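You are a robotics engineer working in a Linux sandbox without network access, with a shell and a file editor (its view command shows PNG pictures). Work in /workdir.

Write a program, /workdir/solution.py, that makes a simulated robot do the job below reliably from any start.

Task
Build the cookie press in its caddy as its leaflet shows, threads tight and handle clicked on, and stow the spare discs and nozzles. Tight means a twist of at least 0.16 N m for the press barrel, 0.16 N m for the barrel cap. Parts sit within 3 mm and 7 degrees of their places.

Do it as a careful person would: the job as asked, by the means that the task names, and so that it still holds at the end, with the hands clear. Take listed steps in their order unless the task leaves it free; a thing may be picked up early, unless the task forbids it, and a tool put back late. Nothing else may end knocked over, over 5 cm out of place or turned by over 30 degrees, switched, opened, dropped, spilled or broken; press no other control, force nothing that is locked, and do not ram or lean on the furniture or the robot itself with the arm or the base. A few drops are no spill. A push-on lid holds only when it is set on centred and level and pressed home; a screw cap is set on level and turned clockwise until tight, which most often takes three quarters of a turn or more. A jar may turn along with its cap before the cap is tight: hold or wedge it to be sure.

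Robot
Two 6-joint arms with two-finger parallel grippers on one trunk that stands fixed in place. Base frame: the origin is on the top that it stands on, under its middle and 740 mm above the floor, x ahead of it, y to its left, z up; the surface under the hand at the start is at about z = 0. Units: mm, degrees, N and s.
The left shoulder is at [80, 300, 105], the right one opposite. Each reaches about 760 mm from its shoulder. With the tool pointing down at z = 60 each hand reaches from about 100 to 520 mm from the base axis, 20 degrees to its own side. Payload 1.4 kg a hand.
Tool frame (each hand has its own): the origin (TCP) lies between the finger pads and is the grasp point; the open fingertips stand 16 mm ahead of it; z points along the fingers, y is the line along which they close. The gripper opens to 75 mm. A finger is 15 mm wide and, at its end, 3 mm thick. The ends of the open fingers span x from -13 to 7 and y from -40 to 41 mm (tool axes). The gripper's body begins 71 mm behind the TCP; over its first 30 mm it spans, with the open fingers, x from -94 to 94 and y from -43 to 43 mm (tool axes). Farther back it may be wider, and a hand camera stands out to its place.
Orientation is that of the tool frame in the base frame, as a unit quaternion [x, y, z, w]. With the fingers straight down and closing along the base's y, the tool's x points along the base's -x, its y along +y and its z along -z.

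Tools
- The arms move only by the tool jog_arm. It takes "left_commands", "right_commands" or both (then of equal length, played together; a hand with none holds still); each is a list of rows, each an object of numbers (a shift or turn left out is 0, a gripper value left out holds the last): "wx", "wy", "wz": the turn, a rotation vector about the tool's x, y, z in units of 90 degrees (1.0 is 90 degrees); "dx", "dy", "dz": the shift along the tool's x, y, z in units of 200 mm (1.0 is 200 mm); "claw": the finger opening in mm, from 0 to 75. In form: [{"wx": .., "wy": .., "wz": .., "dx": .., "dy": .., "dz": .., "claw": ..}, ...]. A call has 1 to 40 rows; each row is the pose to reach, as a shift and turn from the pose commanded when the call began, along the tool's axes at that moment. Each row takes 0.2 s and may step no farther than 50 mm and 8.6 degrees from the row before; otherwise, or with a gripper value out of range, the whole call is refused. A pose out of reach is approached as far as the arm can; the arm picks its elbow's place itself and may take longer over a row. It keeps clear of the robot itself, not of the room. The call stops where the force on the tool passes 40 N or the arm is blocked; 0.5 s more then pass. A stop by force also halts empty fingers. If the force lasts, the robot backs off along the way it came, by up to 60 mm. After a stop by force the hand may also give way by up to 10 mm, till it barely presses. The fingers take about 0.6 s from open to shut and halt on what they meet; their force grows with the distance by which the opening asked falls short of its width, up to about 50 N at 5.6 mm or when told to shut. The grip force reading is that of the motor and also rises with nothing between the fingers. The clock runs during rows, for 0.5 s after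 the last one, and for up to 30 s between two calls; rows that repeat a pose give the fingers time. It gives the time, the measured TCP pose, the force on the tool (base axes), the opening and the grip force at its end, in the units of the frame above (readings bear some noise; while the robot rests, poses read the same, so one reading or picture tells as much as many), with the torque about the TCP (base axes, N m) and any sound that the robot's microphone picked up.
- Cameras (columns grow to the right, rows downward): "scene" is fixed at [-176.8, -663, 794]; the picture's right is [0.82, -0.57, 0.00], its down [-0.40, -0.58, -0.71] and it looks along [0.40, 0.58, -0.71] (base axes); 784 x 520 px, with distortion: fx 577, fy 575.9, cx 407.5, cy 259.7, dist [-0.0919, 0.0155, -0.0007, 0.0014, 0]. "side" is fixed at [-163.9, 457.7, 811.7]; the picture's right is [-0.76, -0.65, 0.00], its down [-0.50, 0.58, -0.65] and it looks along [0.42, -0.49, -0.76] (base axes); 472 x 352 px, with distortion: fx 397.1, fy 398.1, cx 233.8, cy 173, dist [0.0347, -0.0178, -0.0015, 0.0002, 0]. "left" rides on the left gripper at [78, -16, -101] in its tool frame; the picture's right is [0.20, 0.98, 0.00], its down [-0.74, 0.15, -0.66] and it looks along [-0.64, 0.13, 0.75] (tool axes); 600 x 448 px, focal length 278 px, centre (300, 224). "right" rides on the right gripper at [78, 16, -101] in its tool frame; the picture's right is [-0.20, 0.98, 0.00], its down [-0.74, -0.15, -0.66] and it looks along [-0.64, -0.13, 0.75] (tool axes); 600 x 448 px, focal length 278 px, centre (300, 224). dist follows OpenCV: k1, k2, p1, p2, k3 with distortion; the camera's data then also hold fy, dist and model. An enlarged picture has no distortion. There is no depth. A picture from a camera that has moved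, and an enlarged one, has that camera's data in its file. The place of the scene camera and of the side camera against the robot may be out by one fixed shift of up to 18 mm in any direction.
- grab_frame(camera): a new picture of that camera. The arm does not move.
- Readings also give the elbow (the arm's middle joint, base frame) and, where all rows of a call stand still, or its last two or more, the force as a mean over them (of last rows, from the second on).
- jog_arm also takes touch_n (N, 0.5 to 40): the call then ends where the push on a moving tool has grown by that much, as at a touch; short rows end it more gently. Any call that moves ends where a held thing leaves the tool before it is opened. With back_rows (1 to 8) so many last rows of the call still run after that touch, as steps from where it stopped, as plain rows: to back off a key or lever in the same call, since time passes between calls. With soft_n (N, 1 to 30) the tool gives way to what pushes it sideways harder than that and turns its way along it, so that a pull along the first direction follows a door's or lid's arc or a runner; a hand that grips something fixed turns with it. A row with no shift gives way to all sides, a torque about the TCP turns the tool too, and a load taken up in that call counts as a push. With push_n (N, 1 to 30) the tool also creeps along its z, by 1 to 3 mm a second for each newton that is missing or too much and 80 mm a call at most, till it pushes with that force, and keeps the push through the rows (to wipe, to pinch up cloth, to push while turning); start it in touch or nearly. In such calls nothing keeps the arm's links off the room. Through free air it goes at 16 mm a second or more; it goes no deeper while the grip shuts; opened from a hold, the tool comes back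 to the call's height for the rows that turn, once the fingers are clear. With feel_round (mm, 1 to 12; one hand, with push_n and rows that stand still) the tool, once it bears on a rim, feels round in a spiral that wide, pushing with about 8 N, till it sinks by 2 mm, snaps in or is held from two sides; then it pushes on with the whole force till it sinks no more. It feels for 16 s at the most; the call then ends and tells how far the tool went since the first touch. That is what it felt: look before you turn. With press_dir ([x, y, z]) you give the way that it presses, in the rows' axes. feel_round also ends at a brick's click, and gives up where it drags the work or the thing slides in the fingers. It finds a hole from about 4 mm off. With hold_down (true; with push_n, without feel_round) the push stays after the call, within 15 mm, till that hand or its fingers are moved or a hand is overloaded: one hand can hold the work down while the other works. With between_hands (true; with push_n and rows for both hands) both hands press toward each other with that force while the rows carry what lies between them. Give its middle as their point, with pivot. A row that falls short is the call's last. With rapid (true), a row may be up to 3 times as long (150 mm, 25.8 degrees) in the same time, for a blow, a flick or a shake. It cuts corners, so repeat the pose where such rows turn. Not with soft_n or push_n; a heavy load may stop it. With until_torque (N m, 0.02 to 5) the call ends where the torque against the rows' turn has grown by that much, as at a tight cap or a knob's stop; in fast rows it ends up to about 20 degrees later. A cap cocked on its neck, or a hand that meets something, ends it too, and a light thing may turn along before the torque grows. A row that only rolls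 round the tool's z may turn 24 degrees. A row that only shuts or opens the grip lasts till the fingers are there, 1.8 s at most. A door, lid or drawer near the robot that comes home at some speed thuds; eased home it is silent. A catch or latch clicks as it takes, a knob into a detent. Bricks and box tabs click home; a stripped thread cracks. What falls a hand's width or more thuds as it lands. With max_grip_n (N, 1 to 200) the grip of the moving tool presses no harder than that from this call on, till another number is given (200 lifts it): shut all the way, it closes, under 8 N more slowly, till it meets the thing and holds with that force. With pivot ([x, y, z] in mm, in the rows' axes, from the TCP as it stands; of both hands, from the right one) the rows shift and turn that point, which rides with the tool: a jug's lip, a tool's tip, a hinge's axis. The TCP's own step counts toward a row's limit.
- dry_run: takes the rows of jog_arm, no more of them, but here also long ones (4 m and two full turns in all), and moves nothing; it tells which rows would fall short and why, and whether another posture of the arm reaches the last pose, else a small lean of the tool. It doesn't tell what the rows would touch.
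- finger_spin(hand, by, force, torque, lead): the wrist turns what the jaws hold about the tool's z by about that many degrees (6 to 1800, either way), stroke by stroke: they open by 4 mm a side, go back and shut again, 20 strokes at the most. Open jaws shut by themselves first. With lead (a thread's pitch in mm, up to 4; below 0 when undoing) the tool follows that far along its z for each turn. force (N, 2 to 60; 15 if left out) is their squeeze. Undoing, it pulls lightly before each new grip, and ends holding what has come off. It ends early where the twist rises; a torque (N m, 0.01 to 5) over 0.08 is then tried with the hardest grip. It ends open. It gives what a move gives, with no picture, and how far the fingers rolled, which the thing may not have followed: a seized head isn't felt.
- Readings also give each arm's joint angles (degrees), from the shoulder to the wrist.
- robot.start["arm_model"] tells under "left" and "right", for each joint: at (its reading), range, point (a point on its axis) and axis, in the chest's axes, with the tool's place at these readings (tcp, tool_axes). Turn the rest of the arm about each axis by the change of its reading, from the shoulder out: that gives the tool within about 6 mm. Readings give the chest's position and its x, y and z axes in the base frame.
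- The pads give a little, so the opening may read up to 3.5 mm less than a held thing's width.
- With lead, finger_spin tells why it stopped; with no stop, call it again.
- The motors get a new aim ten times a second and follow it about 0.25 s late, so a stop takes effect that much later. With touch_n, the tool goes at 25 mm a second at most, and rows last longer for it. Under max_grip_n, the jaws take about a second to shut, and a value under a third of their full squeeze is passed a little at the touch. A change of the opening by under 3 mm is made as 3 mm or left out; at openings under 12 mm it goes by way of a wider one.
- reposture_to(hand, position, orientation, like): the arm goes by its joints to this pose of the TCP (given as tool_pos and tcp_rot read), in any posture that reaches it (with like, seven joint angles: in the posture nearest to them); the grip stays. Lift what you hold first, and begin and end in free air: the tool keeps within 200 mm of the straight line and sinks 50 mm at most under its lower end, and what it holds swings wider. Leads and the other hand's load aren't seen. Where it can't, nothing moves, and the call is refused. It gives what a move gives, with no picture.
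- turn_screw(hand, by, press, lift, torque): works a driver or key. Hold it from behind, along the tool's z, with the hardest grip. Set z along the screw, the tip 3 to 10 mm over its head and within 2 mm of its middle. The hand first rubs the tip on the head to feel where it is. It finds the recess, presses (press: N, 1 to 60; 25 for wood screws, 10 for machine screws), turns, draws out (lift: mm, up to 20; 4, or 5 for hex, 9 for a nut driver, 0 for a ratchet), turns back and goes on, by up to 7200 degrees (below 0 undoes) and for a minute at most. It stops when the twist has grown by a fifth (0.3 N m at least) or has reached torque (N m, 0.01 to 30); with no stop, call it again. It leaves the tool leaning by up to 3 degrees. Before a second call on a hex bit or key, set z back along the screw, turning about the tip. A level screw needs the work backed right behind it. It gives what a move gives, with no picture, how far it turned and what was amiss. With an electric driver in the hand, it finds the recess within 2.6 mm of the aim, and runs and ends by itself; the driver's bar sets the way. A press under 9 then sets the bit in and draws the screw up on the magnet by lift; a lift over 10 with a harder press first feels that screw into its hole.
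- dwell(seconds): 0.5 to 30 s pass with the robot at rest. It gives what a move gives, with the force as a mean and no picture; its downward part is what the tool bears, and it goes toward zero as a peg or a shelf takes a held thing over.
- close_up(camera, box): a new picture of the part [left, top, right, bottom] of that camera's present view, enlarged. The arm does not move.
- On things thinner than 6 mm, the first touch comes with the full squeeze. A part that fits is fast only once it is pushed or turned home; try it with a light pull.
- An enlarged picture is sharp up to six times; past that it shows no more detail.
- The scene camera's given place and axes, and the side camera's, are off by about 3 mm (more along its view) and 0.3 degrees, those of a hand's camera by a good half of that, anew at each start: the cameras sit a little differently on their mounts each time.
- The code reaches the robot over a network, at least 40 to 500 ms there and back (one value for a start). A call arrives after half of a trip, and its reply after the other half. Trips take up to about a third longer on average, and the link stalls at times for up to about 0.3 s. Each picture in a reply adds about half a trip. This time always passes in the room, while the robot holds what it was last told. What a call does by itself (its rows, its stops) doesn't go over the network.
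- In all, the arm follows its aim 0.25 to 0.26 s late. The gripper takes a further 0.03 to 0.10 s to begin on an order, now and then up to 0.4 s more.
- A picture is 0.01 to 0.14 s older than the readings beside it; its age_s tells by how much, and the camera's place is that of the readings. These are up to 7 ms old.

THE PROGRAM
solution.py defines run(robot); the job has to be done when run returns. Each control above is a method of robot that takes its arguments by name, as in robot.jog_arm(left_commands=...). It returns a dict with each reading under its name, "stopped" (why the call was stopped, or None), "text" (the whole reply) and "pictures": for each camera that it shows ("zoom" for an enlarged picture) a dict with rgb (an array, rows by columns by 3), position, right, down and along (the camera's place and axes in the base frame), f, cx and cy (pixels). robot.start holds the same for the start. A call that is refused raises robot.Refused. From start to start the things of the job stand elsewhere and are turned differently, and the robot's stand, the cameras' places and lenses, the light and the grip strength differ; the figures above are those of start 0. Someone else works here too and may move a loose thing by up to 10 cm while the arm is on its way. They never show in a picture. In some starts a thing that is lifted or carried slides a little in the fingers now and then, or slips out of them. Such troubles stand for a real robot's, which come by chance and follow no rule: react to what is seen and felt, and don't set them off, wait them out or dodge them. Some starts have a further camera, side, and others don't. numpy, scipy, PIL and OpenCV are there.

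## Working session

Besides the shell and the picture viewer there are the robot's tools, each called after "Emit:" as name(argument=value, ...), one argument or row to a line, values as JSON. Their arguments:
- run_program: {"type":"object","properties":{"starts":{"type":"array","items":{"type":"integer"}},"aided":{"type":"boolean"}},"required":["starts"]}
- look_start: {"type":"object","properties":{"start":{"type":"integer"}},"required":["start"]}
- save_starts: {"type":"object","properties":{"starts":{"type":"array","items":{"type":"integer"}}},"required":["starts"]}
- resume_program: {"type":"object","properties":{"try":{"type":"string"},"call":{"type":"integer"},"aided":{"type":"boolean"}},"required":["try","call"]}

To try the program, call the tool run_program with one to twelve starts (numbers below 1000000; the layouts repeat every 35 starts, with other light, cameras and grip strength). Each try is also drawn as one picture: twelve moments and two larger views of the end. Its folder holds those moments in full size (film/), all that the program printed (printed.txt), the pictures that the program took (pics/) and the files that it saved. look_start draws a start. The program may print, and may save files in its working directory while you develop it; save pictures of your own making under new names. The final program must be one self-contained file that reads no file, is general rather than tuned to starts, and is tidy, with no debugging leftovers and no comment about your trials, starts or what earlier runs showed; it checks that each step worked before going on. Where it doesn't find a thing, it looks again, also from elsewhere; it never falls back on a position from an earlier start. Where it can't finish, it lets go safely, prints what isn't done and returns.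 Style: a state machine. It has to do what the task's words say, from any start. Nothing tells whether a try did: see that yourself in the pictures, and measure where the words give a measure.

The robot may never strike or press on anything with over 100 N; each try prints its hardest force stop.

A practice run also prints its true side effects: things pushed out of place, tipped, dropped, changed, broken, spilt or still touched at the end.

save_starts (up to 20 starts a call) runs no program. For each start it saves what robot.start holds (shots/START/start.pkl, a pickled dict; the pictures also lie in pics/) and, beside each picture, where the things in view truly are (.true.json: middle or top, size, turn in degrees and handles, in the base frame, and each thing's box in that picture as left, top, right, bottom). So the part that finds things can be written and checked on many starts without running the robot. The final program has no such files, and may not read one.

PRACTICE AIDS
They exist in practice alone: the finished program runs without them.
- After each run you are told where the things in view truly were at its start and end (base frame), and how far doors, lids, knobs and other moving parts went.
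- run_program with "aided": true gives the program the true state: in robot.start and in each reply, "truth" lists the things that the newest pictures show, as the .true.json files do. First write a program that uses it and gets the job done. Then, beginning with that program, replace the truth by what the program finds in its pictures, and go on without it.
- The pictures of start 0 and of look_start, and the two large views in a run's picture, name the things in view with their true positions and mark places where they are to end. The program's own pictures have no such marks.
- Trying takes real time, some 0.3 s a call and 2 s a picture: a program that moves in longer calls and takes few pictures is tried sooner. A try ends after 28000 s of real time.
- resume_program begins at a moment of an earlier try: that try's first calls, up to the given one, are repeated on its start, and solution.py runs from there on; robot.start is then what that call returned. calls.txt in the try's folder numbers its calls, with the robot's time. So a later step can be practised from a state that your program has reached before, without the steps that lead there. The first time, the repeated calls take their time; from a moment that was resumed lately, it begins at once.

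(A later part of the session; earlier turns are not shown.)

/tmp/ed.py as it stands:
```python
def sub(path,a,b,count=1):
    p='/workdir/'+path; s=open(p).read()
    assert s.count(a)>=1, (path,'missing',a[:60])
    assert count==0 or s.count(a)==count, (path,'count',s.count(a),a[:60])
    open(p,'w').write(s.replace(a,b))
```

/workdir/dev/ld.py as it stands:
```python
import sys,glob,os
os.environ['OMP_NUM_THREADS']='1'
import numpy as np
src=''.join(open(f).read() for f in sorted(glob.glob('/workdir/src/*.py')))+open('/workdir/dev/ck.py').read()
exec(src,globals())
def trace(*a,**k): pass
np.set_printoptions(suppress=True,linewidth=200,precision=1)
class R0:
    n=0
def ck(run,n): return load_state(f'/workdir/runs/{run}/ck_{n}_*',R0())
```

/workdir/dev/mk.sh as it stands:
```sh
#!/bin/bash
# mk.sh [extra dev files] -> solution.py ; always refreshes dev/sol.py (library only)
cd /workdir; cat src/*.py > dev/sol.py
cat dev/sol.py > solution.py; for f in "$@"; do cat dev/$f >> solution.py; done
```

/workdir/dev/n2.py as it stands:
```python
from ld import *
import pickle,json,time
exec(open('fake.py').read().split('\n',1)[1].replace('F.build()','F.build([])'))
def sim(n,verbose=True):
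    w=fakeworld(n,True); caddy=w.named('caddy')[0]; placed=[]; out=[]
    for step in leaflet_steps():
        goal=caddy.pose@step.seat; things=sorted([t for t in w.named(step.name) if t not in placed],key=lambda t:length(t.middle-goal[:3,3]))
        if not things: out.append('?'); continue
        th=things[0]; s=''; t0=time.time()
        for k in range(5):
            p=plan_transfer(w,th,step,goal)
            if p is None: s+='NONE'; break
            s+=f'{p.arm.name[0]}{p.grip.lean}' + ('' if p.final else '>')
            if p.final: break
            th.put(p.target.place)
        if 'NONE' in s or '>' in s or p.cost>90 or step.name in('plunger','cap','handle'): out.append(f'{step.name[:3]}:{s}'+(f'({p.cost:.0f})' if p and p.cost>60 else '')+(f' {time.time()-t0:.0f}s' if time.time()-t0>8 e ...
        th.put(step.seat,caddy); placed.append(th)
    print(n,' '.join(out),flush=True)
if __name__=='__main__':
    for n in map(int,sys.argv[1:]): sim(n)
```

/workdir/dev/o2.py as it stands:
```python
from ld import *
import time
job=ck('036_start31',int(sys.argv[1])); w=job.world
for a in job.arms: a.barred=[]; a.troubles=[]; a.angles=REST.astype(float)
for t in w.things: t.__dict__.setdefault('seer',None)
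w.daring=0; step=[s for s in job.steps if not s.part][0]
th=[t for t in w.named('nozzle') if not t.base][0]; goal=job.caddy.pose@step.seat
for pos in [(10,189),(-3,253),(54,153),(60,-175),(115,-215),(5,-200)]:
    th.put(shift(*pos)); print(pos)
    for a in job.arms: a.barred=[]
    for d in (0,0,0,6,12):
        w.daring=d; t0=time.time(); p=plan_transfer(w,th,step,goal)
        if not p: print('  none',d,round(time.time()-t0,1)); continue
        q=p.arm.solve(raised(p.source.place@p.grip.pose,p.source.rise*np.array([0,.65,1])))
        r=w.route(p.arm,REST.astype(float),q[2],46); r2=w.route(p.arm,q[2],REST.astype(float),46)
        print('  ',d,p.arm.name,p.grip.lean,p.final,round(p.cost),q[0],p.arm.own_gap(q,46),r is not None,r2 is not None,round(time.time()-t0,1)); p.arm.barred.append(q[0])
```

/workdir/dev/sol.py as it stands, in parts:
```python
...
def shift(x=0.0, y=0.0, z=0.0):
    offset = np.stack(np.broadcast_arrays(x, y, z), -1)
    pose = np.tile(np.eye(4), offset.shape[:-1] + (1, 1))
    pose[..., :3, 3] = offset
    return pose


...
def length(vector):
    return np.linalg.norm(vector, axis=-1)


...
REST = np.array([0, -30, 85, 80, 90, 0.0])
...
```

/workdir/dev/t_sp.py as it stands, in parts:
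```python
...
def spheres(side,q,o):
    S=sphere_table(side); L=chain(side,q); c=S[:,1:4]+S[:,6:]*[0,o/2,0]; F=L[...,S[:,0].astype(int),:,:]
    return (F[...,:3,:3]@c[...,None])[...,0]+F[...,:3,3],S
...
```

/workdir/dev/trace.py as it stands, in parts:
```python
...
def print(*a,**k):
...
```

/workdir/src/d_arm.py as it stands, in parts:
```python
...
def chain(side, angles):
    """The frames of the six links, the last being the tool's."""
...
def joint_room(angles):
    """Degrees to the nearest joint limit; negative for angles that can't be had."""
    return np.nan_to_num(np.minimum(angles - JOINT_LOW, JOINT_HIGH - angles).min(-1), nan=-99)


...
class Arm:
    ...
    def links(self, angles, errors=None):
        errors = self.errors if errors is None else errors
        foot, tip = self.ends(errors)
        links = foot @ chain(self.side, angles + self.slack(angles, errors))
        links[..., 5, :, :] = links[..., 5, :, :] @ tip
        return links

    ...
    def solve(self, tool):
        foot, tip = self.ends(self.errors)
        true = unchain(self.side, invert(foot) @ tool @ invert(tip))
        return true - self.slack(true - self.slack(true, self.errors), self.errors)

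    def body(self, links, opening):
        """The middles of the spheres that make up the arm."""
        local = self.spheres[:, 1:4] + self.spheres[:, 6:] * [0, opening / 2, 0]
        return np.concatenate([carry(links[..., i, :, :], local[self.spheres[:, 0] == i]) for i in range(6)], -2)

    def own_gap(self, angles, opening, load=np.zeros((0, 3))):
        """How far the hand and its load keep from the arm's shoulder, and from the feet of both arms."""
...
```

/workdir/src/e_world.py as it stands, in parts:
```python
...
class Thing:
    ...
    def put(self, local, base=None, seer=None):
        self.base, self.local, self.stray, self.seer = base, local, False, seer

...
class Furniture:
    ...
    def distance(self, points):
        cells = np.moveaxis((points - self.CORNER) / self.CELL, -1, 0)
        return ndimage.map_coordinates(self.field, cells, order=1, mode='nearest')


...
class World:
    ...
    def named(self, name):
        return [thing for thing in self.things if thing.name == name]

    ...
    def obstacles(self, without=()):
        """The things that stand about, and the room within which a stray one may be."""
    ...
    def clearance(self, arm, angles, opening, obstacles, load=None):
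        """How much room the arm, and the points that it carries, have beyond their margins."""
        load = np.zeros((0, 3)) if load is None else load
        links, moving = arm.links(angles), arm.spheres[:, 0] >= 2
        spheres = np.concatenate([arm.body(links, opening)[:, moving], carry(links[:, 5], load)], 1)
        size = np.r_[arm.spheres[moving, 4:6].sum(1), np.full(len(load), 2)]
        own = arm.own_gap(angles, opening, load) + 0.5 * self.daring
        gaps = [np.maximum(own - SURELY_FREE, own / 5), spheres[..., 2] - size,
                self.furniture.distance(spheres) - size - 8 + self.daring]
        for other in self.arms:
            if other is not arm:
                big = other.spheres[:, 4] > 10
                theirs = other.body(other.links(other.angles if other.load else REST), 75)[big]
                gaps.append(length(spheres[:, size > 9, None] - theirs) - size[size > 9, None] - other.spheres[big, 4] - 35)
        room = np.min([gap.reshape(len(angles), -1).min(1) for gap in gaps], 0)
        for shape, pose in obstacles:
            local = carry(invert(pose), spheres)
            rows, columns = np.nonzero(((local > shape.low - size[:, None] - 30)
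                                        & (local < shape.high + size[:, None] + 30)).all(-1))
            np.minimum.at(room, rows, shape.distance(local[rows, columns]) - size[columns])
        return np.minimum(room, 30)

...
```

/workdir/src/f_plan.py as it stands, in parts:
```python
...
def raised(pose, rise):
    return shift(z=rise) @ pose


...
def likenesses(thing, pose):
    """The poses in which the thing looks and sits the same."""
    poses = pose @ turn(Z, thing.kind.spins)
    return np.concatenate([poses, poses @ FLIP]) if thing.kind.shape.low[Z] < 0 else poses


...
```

```bash
cd /workdir/dev; cat > o3.py <<'E'
from ld import *
job=ck('036_start31',318); w=job.world
for a in job.arms: a.barred=[]; a.troubles=[]; a.angles=REST.astype(float)
th=[t for t in w.named('nozzle') if not t.base][0]
for pos in [(-3,253),(5,-200)]:
  th.put(shift(*pos)); print(pos)
  for arm in job.arms:
   for g in th.kind.grips:
    tools=likenesses(th,th.pose)@g.pose
    ang=arm.solve(raised(tools[:,None],np.array([0,12,26,48.])[None]))
    room=joint_room(ang).min(1); ok=np.flatnonzero(room>2)
    if not len(ok): continue
    A=ang[ok].reshape(-1,6); own=arm.own_gap(A,46).reshape(-1,4).min(1); b=own.argmax()
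    if own[b]<-5: continue
    s=arm.body(arm.links(ang[ok[b]]),46); mv=arm.spheres[:,0]>=2; fd=(w.furniture.distance(s)-arm.spheres[:,4:6].sum(1)-8)[:,mv]
    k=np.unravel_index(fd.argmin(),fd.shape)
    print(arm.name,g.lean,len(ok),'own',own[b].round(1),'furn',fd.min().round(1),s[:,mv][k],'clear',w.clearance(arm,ang[ok[b]],46,w.obstacles([th])),ang[ok[b],0])
E
python o3.py; grep -h "plan nozzle" ../runs/031_start7/log.txt; grep -c . ../runs/031_start7/log.txt;  grep -h '!!' ../runs/031_start7/log.txt | grep -v CHECK
```

```text
(-3, 253)
right 30 18 own 9.3 furn -30.1 [ 12.2 -42.7 229.6] clear [-59.1 -60.7 -64.1 -67.3] [101.1  56.   43.4  55.9 110.6  40.4]
right 40 24 own 14.0 furn -36.6 [-20.   12.6 287.8] clear [-36.6 -35.7 -38.2 -43.5] [104.7  55.3  46.8  55.  125.1  56.7]
right 50 26 own 15.8 furn -52.8 [-37.2   8.7 284.6] clear [-52.8 -50.7 -49.6 -47.2] [107.9  54.5  51.9  50.8 136.7  62.6]
right 60 28 own 17.8 furn -59.0 [-55.3  12.3 268.9] clear [-59. -59. -59. -59.] [110.7  58.   49.6  52.9 148.5  69.7]
right 70 28 own 18.6 furn -59.0 [-67.7   8.6 262.6] clear [-59. -59. -59. -59.] [113.   56.8  57.8  42.4 158.6  67.6]
right -30 5 own 18.5 furn -60.2 [-32.1 -44.1 207.4] clear [-59.  -59.  -59.  -60.2] [ 110.4   62.5   39.7   68.6  119.6 -103.3]
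right -45 6 own 18.6 furn -59.0 [-74.6  15.  248.8] clear [-59. -59. -59. -59.] [ 113.7   61.3   50.5   57.7  134.8 -101.5]
right -60 5 own 21.3 furn -58.1 [-60.4 -44.5 187. ] clear [-57.1 -57.7 -58.1 -58. ] [115.9  73.8  35.2  67.2 150.4 -91.8]
(5, -200)
left 20 25 own 5.5 furn -57.9 [  -3.7 -186.7  186.2] clear [-57.9 -57.9 -56.  -49.1] [ 95.1  48.4  58.   61.1 101.9  40.8]
left 30 29 own 9.5 furn -52.8 [ -20.9 -162.1  181.4] clear [-52.8 -52.8 -52.8 -52.1] [ 97.7  40.1  74.2  45.9 109.3  41.2]
left 40 31 own 13.0 furn -54.7 [ -39.5 -157.3  219.2] clear [-54.7 -42.8 -40.9 -44.6] [ 99.7  33.   90.   27.6 114.1  35.2]
left 50 31 own 12.1 furn -49.1 [ -52.5 -127.2  206.6] clear [-49.1 -47.3 -41.9 -38. ] [102.2  29.2 101.5  11.5 121.2  33. ]
left 60 31 own 11.2 furn -59.0 [-45.2 -15.2 223.1] clear [-59.  -59.  -59.  -58.9] [105.6  29.5 107.8  -0.8 132.6  34.5]
left 70 30 own 11.4 furn -59.0 [-52.3   3.  191.8] clear [-59. -59. -59. -59.] [107.9  30.8 115.8 -21.2 139.5  27.6]
left -15 8 own 7.9 furn -48.4 [ -51.3 -152.7  163.6] clear [-43.5 -45.7 -47.7 -48.4] [ 103.    43.6   71.    61.1  102.2 -115.5]
left -30 9 own 6.1 furn -59.0 [-53.4  -1.5 287.8] clear [-59.  -59.  -59.  -52.6] [ 107.5   40.6   82.9   47.2  116.7 -113.1]
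left -45 9 own 5.4 furn -59.0 [-71.2   7.8 266.2] clear [-59. -59. -59. -59.] [ 111.1   41.    91.5   33.4  131.5 -112.9]
left -60 8 own 3.7 furn -59.0 [-88.    8.1 266.7] clear [-55.3 -52.5 -55.9 -59. ] [ 114.    48.2   89.5   29.1  147.9 -107.4]
right 0 55 own 10.1 furn -60.0 [ -40.2 -201.2  179.6] clear [-60. -60. -60. -54.] [135.4 -28.5 149.6  56.4  90.4 -46.6]
right 10 49 own 4.2 furn -60.0 [ -10.  -199.9  186. ] clear [-60. -60. -58. -54.] [124.4 -37.  152.   56.2  82.3 -52.1]
right 20 43 own -3.4 furn -49.3 [   4.7 -199.9  187.3] clear [-38.9 -39.7 -45.9 -49.3] [111.7 -45.5 155.   56.1  73.8 -53.4]
right 30 36 own -3.3 furn -59.1 [ -35.4 -221.9  208.1] clear [-59.1 -59.1 -59.1 -49.6] [141.7 -29.2 149.8  68.3 118.2 112.4]
right -15 64 own 12.9 furn -35.4 [ -68.6 -200.   115.6] clear [-35.4 -35.4 -35.4 -35.4] [145.9 -13.2 144.2  58.8  99.3 -35.3]
right -30 50 own 14.3 furn -34.0 [ -49.6 -190.4   96.1] clear [-34. -34. -34. -34.] [146.8   5.3 135.6  64.4 102.7 -22.6]
right -45 53 own 16.0 furn -39.0 [ -23.  -209.   153.4] clear [-39. -39. -39. -39.] [146.7  21.9 127.4  71.6 104.5 -15.3]
right -60 38 own 11.3 furn -33.7 [ -55.3 -216.   142.1] clear [-37.4 -33.7 -33.7 -33.7] [157.5  34.4 125.4  75.6 111.4 -13.5]
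190    plan nozzle left lean 0 final 8 from [397.4 184.1   0. ]
220    plan nozzle left lean 0 final 11 from [419.3 305.4   0. ]
248    plan nozzle left lean -15 final 42 from [ -9.7 202.1   0. ]
281    plan nozzle left lean -30 final 51 from [139.5 365.1   0. ]
470
251 !! Setback: the nozzle part is not where it was
261 !! Setback: there is no way to take the nozzle part to its place
270 !! Setback: there is no way to take the nozzle part to its place
281 !! Setback: there is no way to take the nozzle part to its place
320 !! Setback: there is no way to take the nozzle part to its place
329 !! Setback: there is no way to take the nozzle part to its place
337 !! Setback: there is no way to take the nozzle part to its place
340 !! Setback: the nozzle part is not where it was
352 !! Setback: there is no way to take the nozzle part to its place
359 !! Setback: there is no way to take the nozzle part to its place
368 !! Setback: there is no way to take the nozzle part to its place
376 !! Setback: there is no way to take the nozzle part to its place
379 !! Setback: the nozzle part is not where it was
392 !! Setback: there is no way to take the nozzle part to its place
401 !! Setback: there is no way to take the nozzle part to its place
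409 !! Setback: there is no way to take the nozzle part to its place
717 !! Not done: nozzle
```

```bash
cd /workdir/dev; cat > o4.py <<'E'
from o1 import *
for p,s,l,q,ok,g,t in D:
    if p==(-3,253) and s>0 or (g[0]<12 and g[1:].min()>3): print(p,s,l,q,ok,g,t[-75:] if not ok else t[-40:])
E
python o4.py | tail -n +2 | head -70; ls self*; 
```

```text
(10, 189) 1 0 [128.2 -23.6 147.6  56.   90.  -41.8] True [  6.5  11.3 337.9  70.7 369.2] osture of the arm reaches the last pose)
(10, 189) 1 -15 [131.2  -5.2 138.9  60.   96.  -23.1] False [  1.3  17.  314.6  55.5 351.1]  does with the tool turned by [13.0, 6.0, 4.0] degrees about the base axes)
(-3, 253) 1 -15 [115.  -17.1 148.1  62.7  83.7  24.3] False [  1.7  -8.  337.4  45.  342.6] 56.0 mm and 67.0 degrees; no clear posture reaches the last pose from here)
(-3, 253) 1 -30 [128.9   5.  138.4  66.3  85.6   7.7] False [ -3.    0.8 327.9  51.1 345.1] 83.0 mm and 94.0 degrees; no clear posture reaches the last pose from here)
(-3, 253) 1 -30 [110.    1.2 142.3  65.   80.2  17.5] False [  6.7  -9.1 312.1   3.1 296.6] 96.0 mm and 83.0 degrees; no clear posture reaches the last pose from here)
(-3, 253) 1 -30 [ 90.   -5.8 148.6  63.8  75.5  26.5] False [ -4.  -12.3 323.   50.6 299. ] 08.0 mm and 73.0 degrees; no clear posture reaches the last pose from here)
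(-3, 253) 1 -45 [157.7  21.8 131.3  71.7  95.1  -5.1] True [ -2.8  12.3 395.6 146.3 438.3] osture of the arm reaches the last pose)
(-3, 253) 1 -45 [134.4  22.2 130.6  72.   86.9   3.1] True [  6.2   2.2 332.4  67.4 353.1] osture of the arm reaches the last pose)
(-3, 253) 1 -45 [110.8  19.2 135.1  69.6  78.9  11.3] False [  7.6 -10.1 284.9 -36.6 272.8] 19.0 mm and 98.0 degrees; no clear posture reaches the last pose from here)
(-3, 253) 1 -45 [ 85.3  13.  143.6  65.5  72.4  18.5] False [  3.9 -13.  300.3  18.8 273.2] 31.0 mm and 87.0 degrees; no clear posture reaches the last pose from here)
(-3, 253) 1 -60 [158.3  37.5 124.6  77.8  95.8  -3.4] True [ 10.   12.7 395.6 145.5 424.6] osture of the arm reaches the last pose)
(-3, 253) 1 -60 [134.1  37.8 123.9  78.2  86.4   2.1] True [ 17.8   2.5 323.   58.7 336. ] osture of the arm reaches the last pose)
(-3, 253) 1 -60 [109.5  35.5 128.7  75.   77.5   7.4] False [  7.7  -9.  268.3 -54.5 251.2] 5.0 mm and 110.0 degrees; no clear posture reaches the last pose from here)
(-3, 253) 1 -60 [ 83.   31.1 137.8  68.9  70.2  12. ] False [  4.1 -14.3 285.4  12.7 252.2] does with the tool turned by [26.0, 15.0, 0.0] degrees about the base axes)
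(54, 153) 1 30 [104.9 -47.7 157.9  45.9 108.7  35.9] False [  4.1   6.3 301.4  67.3 345. ]  does with the tool turned by [14.0, 6.0, 0.0] degrees about the base axes)
(137, 154) 1 0 [ 65.9  -9.  137.7  51.4  90.  -14.1] True [ -3.6  45.6 259.3  77.3 298.1] osture of the arm reaches the last pose)
(137, 154) 1 0 [ 59.6  -8.8 137.5  51.3  90.    9.6] True [  8.5  53.5 266.5 109.9 315.4] every row is in reach
(137, 154) 1 30 [ 49.8 -39.7 155.5  42.   69.2 -41.1] True [ -4.4  13.6 317.5 116.3 360.1] osture of the arm reaches the last pose)
(137, 154) 1 50 [ 23.3 -42.5 162.   45.2  41.8 -69.8] False [ 11.6   4.1 347.6 136.9 397.1] does with the tool turned by [2.0, 9.0, -11.0] degrees about the base axes)
(137, 154) 1 60 [ 10.2 -25.1 160.4  52.9  30.3 -99.4] True [ 10.2   8.6 345.7 138.9 403. ] osture of the arm reaches the last pose)
(137, 154) 1 -30 [ 12.4 -34.5 163.1  50.   60.   92.8] False [  0.7   4.8 335.8 136.6 373.1] oes with the tool turned by [-9.0, 11.0, -5.0] degrees about the base axes)
(137, 154) 1 -60 [-13.5  11.9 163.9  38.9  37.4  49. ] False [ 11.3   3.7 347.6 136.9 404.9] oes with the tool turned by [-10.0, 7.0, -9.0] degrees about the base axes)
(92, -167) -1 10 [ 79.9 -28.3 148.7  51.9  83.6 -39.7] False [ -4.8   4.4 282.6  71.  327.7] es with the tool turned by [-26.0, -15.0, 0.0] degrees about the base axes)
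(92, -167) -1 20 [ 80.5 -40.2 154.   48.8 100.   28.9] True [ -4.3   3.4 297.6  91.5 341.2] osture of the arm reaches the last pose)
(92, -167) -1 -15 [ 87.6  -0.2 134.3  60.2  94.4 -16.9] True [  8.1  18.9 247.9  22.8 245.3] osture of the arm reaches the last pose)
(115, -215) -1 0 [ 40.6 -29.6 150.6  59.   90.   40.6] False [  1.2  12.  368.  151.1 414.7] does with the tool turned by [-15.0, 0.0, 0.0] degrees about the base axes)
(115, -215) -1 -15 [ 26.2 -15.3 146.8  60.7  81.2  35.3] True [ 10.5   6.9 374.9 158.6 417.4] every row is in reach
(60, -175) -1 -15 [ 85.9  -1.4 135.5  60.8  88.5   5.7] True [  5.4  12.9 256.4  22.9 251.3] osture of the arm reaches the last pose)
(60, 90) 1 20 [ 88.5 -19.3 144.5  35.6  84.4 -15.5] True [  4.9  20.4 225.9  12.1 267.5] osture of the arm reaches the last pose)
(60, 90) 1 60 [121.  -50.3 172.9  13.2 135.9  36.5] True [  7.6  15.7 272.3  32.7 324.9] osture of the arm reaches the last pose)
self2.pkl
self3.npz
selfc.py
```

```bash
cd /workdir/dev; cat > o5.py <<'E'
from ld import *
for run,n in (('031_start7',320),('036_start31',318)):
  job=ck(run,n); w=job.world; arm=job.arms[0]; arm.angles=REST.astype(float); print(run,arm.errors[:6])
  th=[t for t in w.named('nozzle') if not t.base][0]; print(th.middle); th.put(shift(-3,253))
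  for g in th.kind.grips:
    tools=likenesses(th,th.pose)@g.pose
    ang=arm.solve(raised(tools[:,None],np.array([0,12,26,48.])[None]))
    room=joint_room(ang).min(1); ok=np.flatnonzero(room>2)
    if not len(ok): continue
    own=arm.own_gap(ang[ok].reshape(-1,6),46).reshape(-1,4); b=own.min(1).argmax()
    if own[b].min()<-25: continue
    A=ang[ok[b]]; s=arm.body(chain(1,A),46); T_=arm.spheres; hand=np.flatnonzero(T_[:,0]>=4); trunk=np.flatnonzero(T_[:,0]<=1)
    d=length(s[3,hand,None]-s[3,None,trunk])-T_[hand,4,None]-T_[trunk,4]; i,j=np.unravel_index(d.argmin(),d.shape)
    print(g.lean,own[b],A[0],T_[hand[i],:5],T_[trunk[j],:5],d.min().round(1),'furn',(w.furniture.distance(arm.body(arm.links(A),46))-T_[:,4:6].sum(1)-8)[:,T_[:,0]>=2].min().round(1))
E
python o5.py; awk '{print}' lay.txt | head -5 | cut -c1-400
```

```text
0 True cap(427,-373) blue(387,121) caddy(308,-163 y-109 t0) drilled rail(350,390) green(448,77) N(125,173) N(151,86) N(172,332) N(482,266) plunger(250,-516) hdl(438,-264) barrel(211,-401 y-179 t93) purple(430,134) red(348,79 y-73 t0) ring(147,-150) yellow(405,63)
1 True cap(143,-381) blue(379,85) caddy(283,-197 y-89 t0) green(413,18) N(111,-139) N(183,-290) N(220,58) N(385,193) plunger(332,-618) hdl(207,-591) barrel(417,-209 y6 t93) purple(424,77) red(325,65 y-100 t0) ring(348,-412) square post(370,370) yellow(369,25)
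2 True cap(402,-420) blue(362,211) caddy(210,-105 y-41 t0) disc drainer(367,183 y-69 t0) green(425,171) N(191,118) N(232,311) N(341,61) N(509,249) plunger(409,-21) hdl(401,-312) barrel(421,-167 y108 t93) purple(404,227) red(325,166 y-69 t0) ring(166,-368) yellow(383,155)
3 True cap(117,-100) blue(364,259) caddy(291,-5 y-90 t0) disc drainer(361,230 y-87 t0) green(413,201) N(114,94) N(187,64) N(366,325) N(408,380) plunger(442,-271) hdl(199,-346) barrel(404,42 y-92 t93) purple(409,261) red(316,228 y-87 t0) ring(239,-229) yellow(368,199)
4 True cap(173,-106) blue(399,287) caddy(294,6 y-87 t0) disc drainer(395,259 y-90 t0) green(445,227) N(200,396) N(346,360) N(380,-35) N(401,116) plunger(412,-255) hdl(172,-227) barrel(446,-160 y179 t93) purple(444,287) red(350,259 y-90 t0) ring(140,41) yellow(400,227)Traceback (most recent call last):
  File "/workdir/dev/o5.py", line 3, in <module>
    job=ck(run,n); w=job.world; arm=job.arms[0]; arm.angles=REST.astype(float); print(run,arm.errors[:6])
  File "/workdir/dev/ld.py", line 10, in ck
    def ck(run,n): return load_state(f'/workdir/runs/{run}/ck_{n}_*',R0())
                          ~~~~~~~~~~^^^^^^^^^^^^^^^^^^^^^^^^^^^^^^^^^^^^^^
  File "<string>", line 2282, in load_state
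IndexError: list index out of range
```

```bash
cd /workdir/dev; ls ../runs/031_start7/ck_* | tr '\n' ' ' | sed 's#../runs/031_start7/##g' | cut -c1-600; ls -d ../runs/*start7; grep -h "nozzle" ../runs/031_start7/log.txt | grep approach | sed 's/  */ /g' | cut -c1-140 | head -12; python - <<'E'
import re,numpy as np
for l in open('lay.txt'):
    out=[]
    for n,x,y in re.findall(r'([A-Za-z]+)\((-?\d+),(-?\d+)',l):
        x,y=int(x),int(y); d=np.hypot(max(abs(x-60)-36,0),max(abs(abs(y)-300)-100,0))
        if d<60 or x<60: out.append(f'{n}({x},{y})d{d:.0f}')
    if out: print(l.split()[0],*out)
E
```

```text
../runs/029_start7
../runs/030_start7
../runs/031_start7
190 == approach nozzle t=None real=588
192 [58] approach nozzle m=0.75 moved [1.1 2.9 0.8] err [-0.5 -0.6 0.8] tilt 0 incaddy [217.4 119.1 20. ]
220 == approach nozzle t=None real=666
222 [65] approach nozzle m=0.79 moved [1.4 2.3 1. ] err [1. 0.9 1. ] tilt 0 incaddy [297.3 213.3 20. ]
248 == approach nozzle t=None real=742
251 [71] approach nozzle m=0.24 moved [ 9. 12.7 0.3] err [ -5.4 -39.3 0.3] tilt 0 incaddy [-90.3 373.9 20. ]
254 [72] approach nozzle m=0.80 moved [ 0.8 2. -0.2] err [-0.5 0.3 -0.2] tilt 0 incaddy [ 81.9 402.3 20. ]
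264 [73] approach nozzle m=0.80 moved [-0.2 -1.2 0.3] err [-0.8 -0.9 0.3] tilt 0 incaddy [ 81.9 402.3 20. ]
272 [74] approach nozzle m=0.72 moved [-0.2 2.2 0.5] err [-1. 1.2 0.5] tilt 0 incaddy [ 81.9 402.3 20. ]
281 == approach nozzle t=None real=908
284 [75] approach nozzle m=0.79 moved [0.7 0.2 0.6] err [-0.1 1.3 0.6] tilt 0 incaddy [ 81.9 402.3 20. ]
316 [82] approach nozzle m=0.81 moved [ 7.1 4.3 -0.3] err [ 5. 2.4 -0.3] tilt 0 incaddy [-90.3 373.9 20. ]
0 N(125,173)d40
1 cap(143,-381)d47
7 N(-14,204)d38
8 N(56,-100)d100
10 N(11,73)d128 plunger(148,-213)d52
12 cap(106,-167)d34
14 N(106,426)d28
15 plunger(139,-432)d54
17 cap(114,-170)d35 N(144,256)d48
18 N(155,191)d60
22 N(42,113)d87 ring(100,-158)d42
24 barrel(32,-642)d242
28 plunger(136,-353)d40
29 N(134,195)d38 hdl(154,-393)d58
30 N(142,180)d50
31 N(53,151)d49
34 plunger(122,-393)d26ls: cannot access '../runs/031_start7/ck_*': No such file or directory
```

```bash
cd /workdir/dev; sed -i "s/(('031_start7',320),('036_start31',318))/(('036_start31',318),('036_start30',254),('036_start32',208))/; s/ print(th.middle);//" o5.py; python o5.py
```

```text
036_start31 [ 1.8 -0.  -0.6 -3.2  0.5 -0.3]Traceback (most recent call last):
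  File "/workdir/dev/o5.py", line 13, in <module>
    d=length(s[3,hand,None]-s[3,None,trunk])-T_[hand,4,None]-T_[trunk,4]; i,j=np.unravel_index(d.argmin(),d.shape)
             ~~~~~~~~~~~~~~^~~~~~~~~~~~~~~~
ValueError: operands could not be broadcast together with shapes (79,1,3) (9,1,3) 
```

```bash
cd /workdir/dev; sed -i "s/s\[3,hand,None\]-s\[3,None,trunk\]/s[3][hand,None]-s[3][None,trunk]/" o5.py; python o5.py
```

```text
036_start31 [ 1.8 -0.  -0.6 -3.2  0.5 -0.3]
0 [-14.  -13.8 -13.5 -15.6] [128.6 -33.8 152.7  63.9  88.8  15.8] [  5.  -1.   8. -34.   8.] [ 0. -5.  0.  0. 52.] -15.6 furn 1.0
10 [-23.2 -23.  -19.1 -15.6] [135.4 -47.9 155.9  64.9  91.1  12.5] [  5.  -1.   8. -34.   8.] [ 0. -5.  0.  0. 52.] -15.6 furn 2.4
-15 [ -8.   -5.4  -3.8 -10.4] [121.9 -14.5 146.6  65.5  85.2  13.3] [  5.    1.5   5.5 -21.    5.5] [ 0. -5.  0.  0. 52.] -10.4 furn 2.2
-30 [-5.7 -3.9 -3.7 -4.6] [122.5   3.9 139.4  69.4  84.2   8. ] [5.  4.7 2.3 0.  2.3] [ 0. -5.  0.  0. 52.] -4.6 furn 3.4
-45 [-8.  -7.3 -4.1 -7.8] [114.7  19.9 133.9  74.   80.8   7.8] [ 5.   5.5  1.5 14.5  1.5] [ 0. -5.  0.  0. 52.] -7.8 furn -28.2
-60 [-12.1 -12.1 -11.   -8.6] [ 88.3  32.7 135.1  74.8  71.6   9.7] [  5.    3.7   3.3 -10.    3.3] [ 0. -5.  0.  0. 52.] -7.2 furn -32.9
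036_start30 [ 1.2  0.2 -0.9 -2.8  0.1 -1. ]
0 [-15.8 -12.1 -11.3 -13.4] [132.1 -33.7 152.6  63.7  88.9  14.3] [  5.  -1.   8. -34.   8.] [ 0. -5.  0.  0. 52.] -13.4 furn 1.4
10 [-22.  -21.7 -20.1 -19.1] [138.1 -48.1 156.   64.7  90.6  10.4] [   5.   82.  -16. -107.   23.] [ 1.  0.  0. 86. 36.] -19.1 furn 3.3
-15 [-9.2 -7.5 -3.3 -8.3] [125.9 -14.3 146.4  65.4  85.8  12.5] [  5.    1.5   5.5 -21.    5.5] [ 0. -5.  0.  0. 52.] -8.3 furn 2.4
-30 [-5.5 -2.8 -1.8 -5. ] [123.7   3.8 139.6  69.3  84.    9.1] [5.  4.7 2.3 0.  2.3] [ 0. -5.  0.  0. 52.] -5.0 furn 3.4
-45 [-8.7 -5.  -2.  -7.8] [115.8  19.8 134.1  73.9  80.6   8.8] [ 5.   5.5  1.5 14.5  1.5] [ 0. -5.  0.  0. 52.] -7.8 furn -27.7
-60 [-13.  -13.  -11.   -8.6] [ 89.4  32.7 135.3  74.6  71.5  10.6] [  5.    3.7   3.3 -10.    3.3] [ 0. -5.  0.  0. 52.] -6.9 furn -38.1
036_start32 [ 2.3  1.4 -1.5 -1.8  1.3  0.6]
0 [-15.1 -15.6 -14.6 -15.6] [127.7 -36.2 153.9  62.9  87.2  14.4] [  5.  -1.   8. -34.   8.] [ 0. -5.  0.  0. 52.] -15.6 furn 1.0
10 [-23.3 -24.1 -21.3 -16.4] [134.5 -50.4 157.   63.9  89.4  11.2] [  5.  -4.  11. -48.  11.] [ 0. -5.  0.  0. 52.] -16.4 furn 2.4
-15 [ -9.4  -8.5  -4.1 -10.2] [121.  -16.8 147.9  64.3  83.7  12. ] [  5.    1.5   5.5 -21.    5.5] [ 0. -5.  0.  0. 52.] -10.2 furn 2.2
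-30 [-8.  -4.2 -4.1 -5.5] [118.6   1.4 141.3  67.9  81.8   8.2] [  5.    3.7   3.3 -10.    3.3] [ 0. -5.  0.  0. 52.] -5.5 furn -0.1
-45 [-2.6 -2.3 -1.8 -3.4] [124.2  18.8 133.5  73.5  82.9   3.2] [ 5.   5.5  1.5 14.5  1.5] [ 0. -5.  0.  0. 52.] -3.4 furn 4.1
-60 [-11.  -11.  -10.9  -6.5] [ 95.1  32.1 133.8  75.1  72.5   7. ] [5.  4.7 2.3 0.  2.3] [ 0. -5.  0.  0. 52.] -6.5 furn -61.0
```

```bash
cd /workdir; python - <<'E'
exec(open('/tmp/ed.py').read())
sub('src/e_world.py','''        own = arm.own_gap(angles, opening, load) + 0.5 * self.daring
        gaps = [np.maximum(own - SURELY_FREE, own / 5), spheres[..., 2] - size,''','''        own = arm.own_gap(angles, opening, load)
        gaps = [np.maximum(own - SURELY_FREE, own / 5) + self.daring / 5, spheres[..., 2] - size,''')
E
cd dev; python o2.py 318 2>&1 | head -14; cat n2.py | tail -3; (python n2.py 0 5 15 20 26 &  python n2.py 30 9 12 17 34; wait)
```

```text
(10, 189)
   0 left 10 True 48 [114.6 -33.  151.1  57.9  81.2 -47.7] [0.2 2.7 6.5] True True 0.9
   0 left -30 True 63 [129.4  10.6 131.   69.8  98.3 -16.4] [ 6.1  7.  12.2] True True 4.6
   0 left -30 True 62 [126.9  11.3 130.2  70.2  97.1 -14.3] [ 8.4  9.3 10.4] True True 4.3
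   6 left 0 True 40 [124.5 -24.2 148.1  58.7  88.8 -43.4] [-0.1 -0.6  7.6] True True 0.8
   12 left 0 True 33 [123.4 -23.5 147.7  58.4  88.8 -39.5] [-0.5  1.7  8.2] True True 0.8
(-3, 253)
  none 0 0.5
  none 0 0.6
  none 0 0.6
  none 6 0.5
   12 left -15 True 48 [121.9 -14.5 146.6  65.5  85.2  13.3] [ -8.   -6.3 -11.5] True True 0.9
(54, 153)
   0 right 0 True 20 [ 86.1  39.5  73.1  65.4  89.5 104.1] [ 9.6 15.6 24.6] True True 0.8
    print(n,' '.join(out),flush=True)
if __name__=='__main__':
    for n in map(int,sys.argv[1:]): sim(n)
30 bar:r-45>r20 8s plu:r40 cap:l30 han:r30
0 noz:l0>r0 noz:l0>r0 bar:r70>r10 9s plu:r40 cap:r30 han:r30
9 bar:l-60>r10 11s plu:r40 cap:r30 han:r30
5 bar:r60>r20 9s plu:r40 cap:r30 han:r30
12 bar:l-45>l20 10s plu:r50 cap:l30 han:r30
15 bar:r-45>r10 10s plu:r40 cap:r30 han:l40
17 bar:r50>r20 10s plu:r40 cap:l30 han:r30
20 bar:r60>r10 plu:r40 cap:r30 han:r30
26 bar:r60>r10 8s plu:r40 cap:r30 han:r30
34 bar:r90>r60>r20 24s plu:r40 cap:r30 han:r30
```

```bash
cd /workdir; df -h /workdir | tail -1; du -sh runs; dev/mk.sh ck.py trace.py; python -c "import ast;ast.parse(open('solution.py').read())"
```

```text
/dev/vda        252G  7.2G   74G   9% /
5.7G	runs
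```

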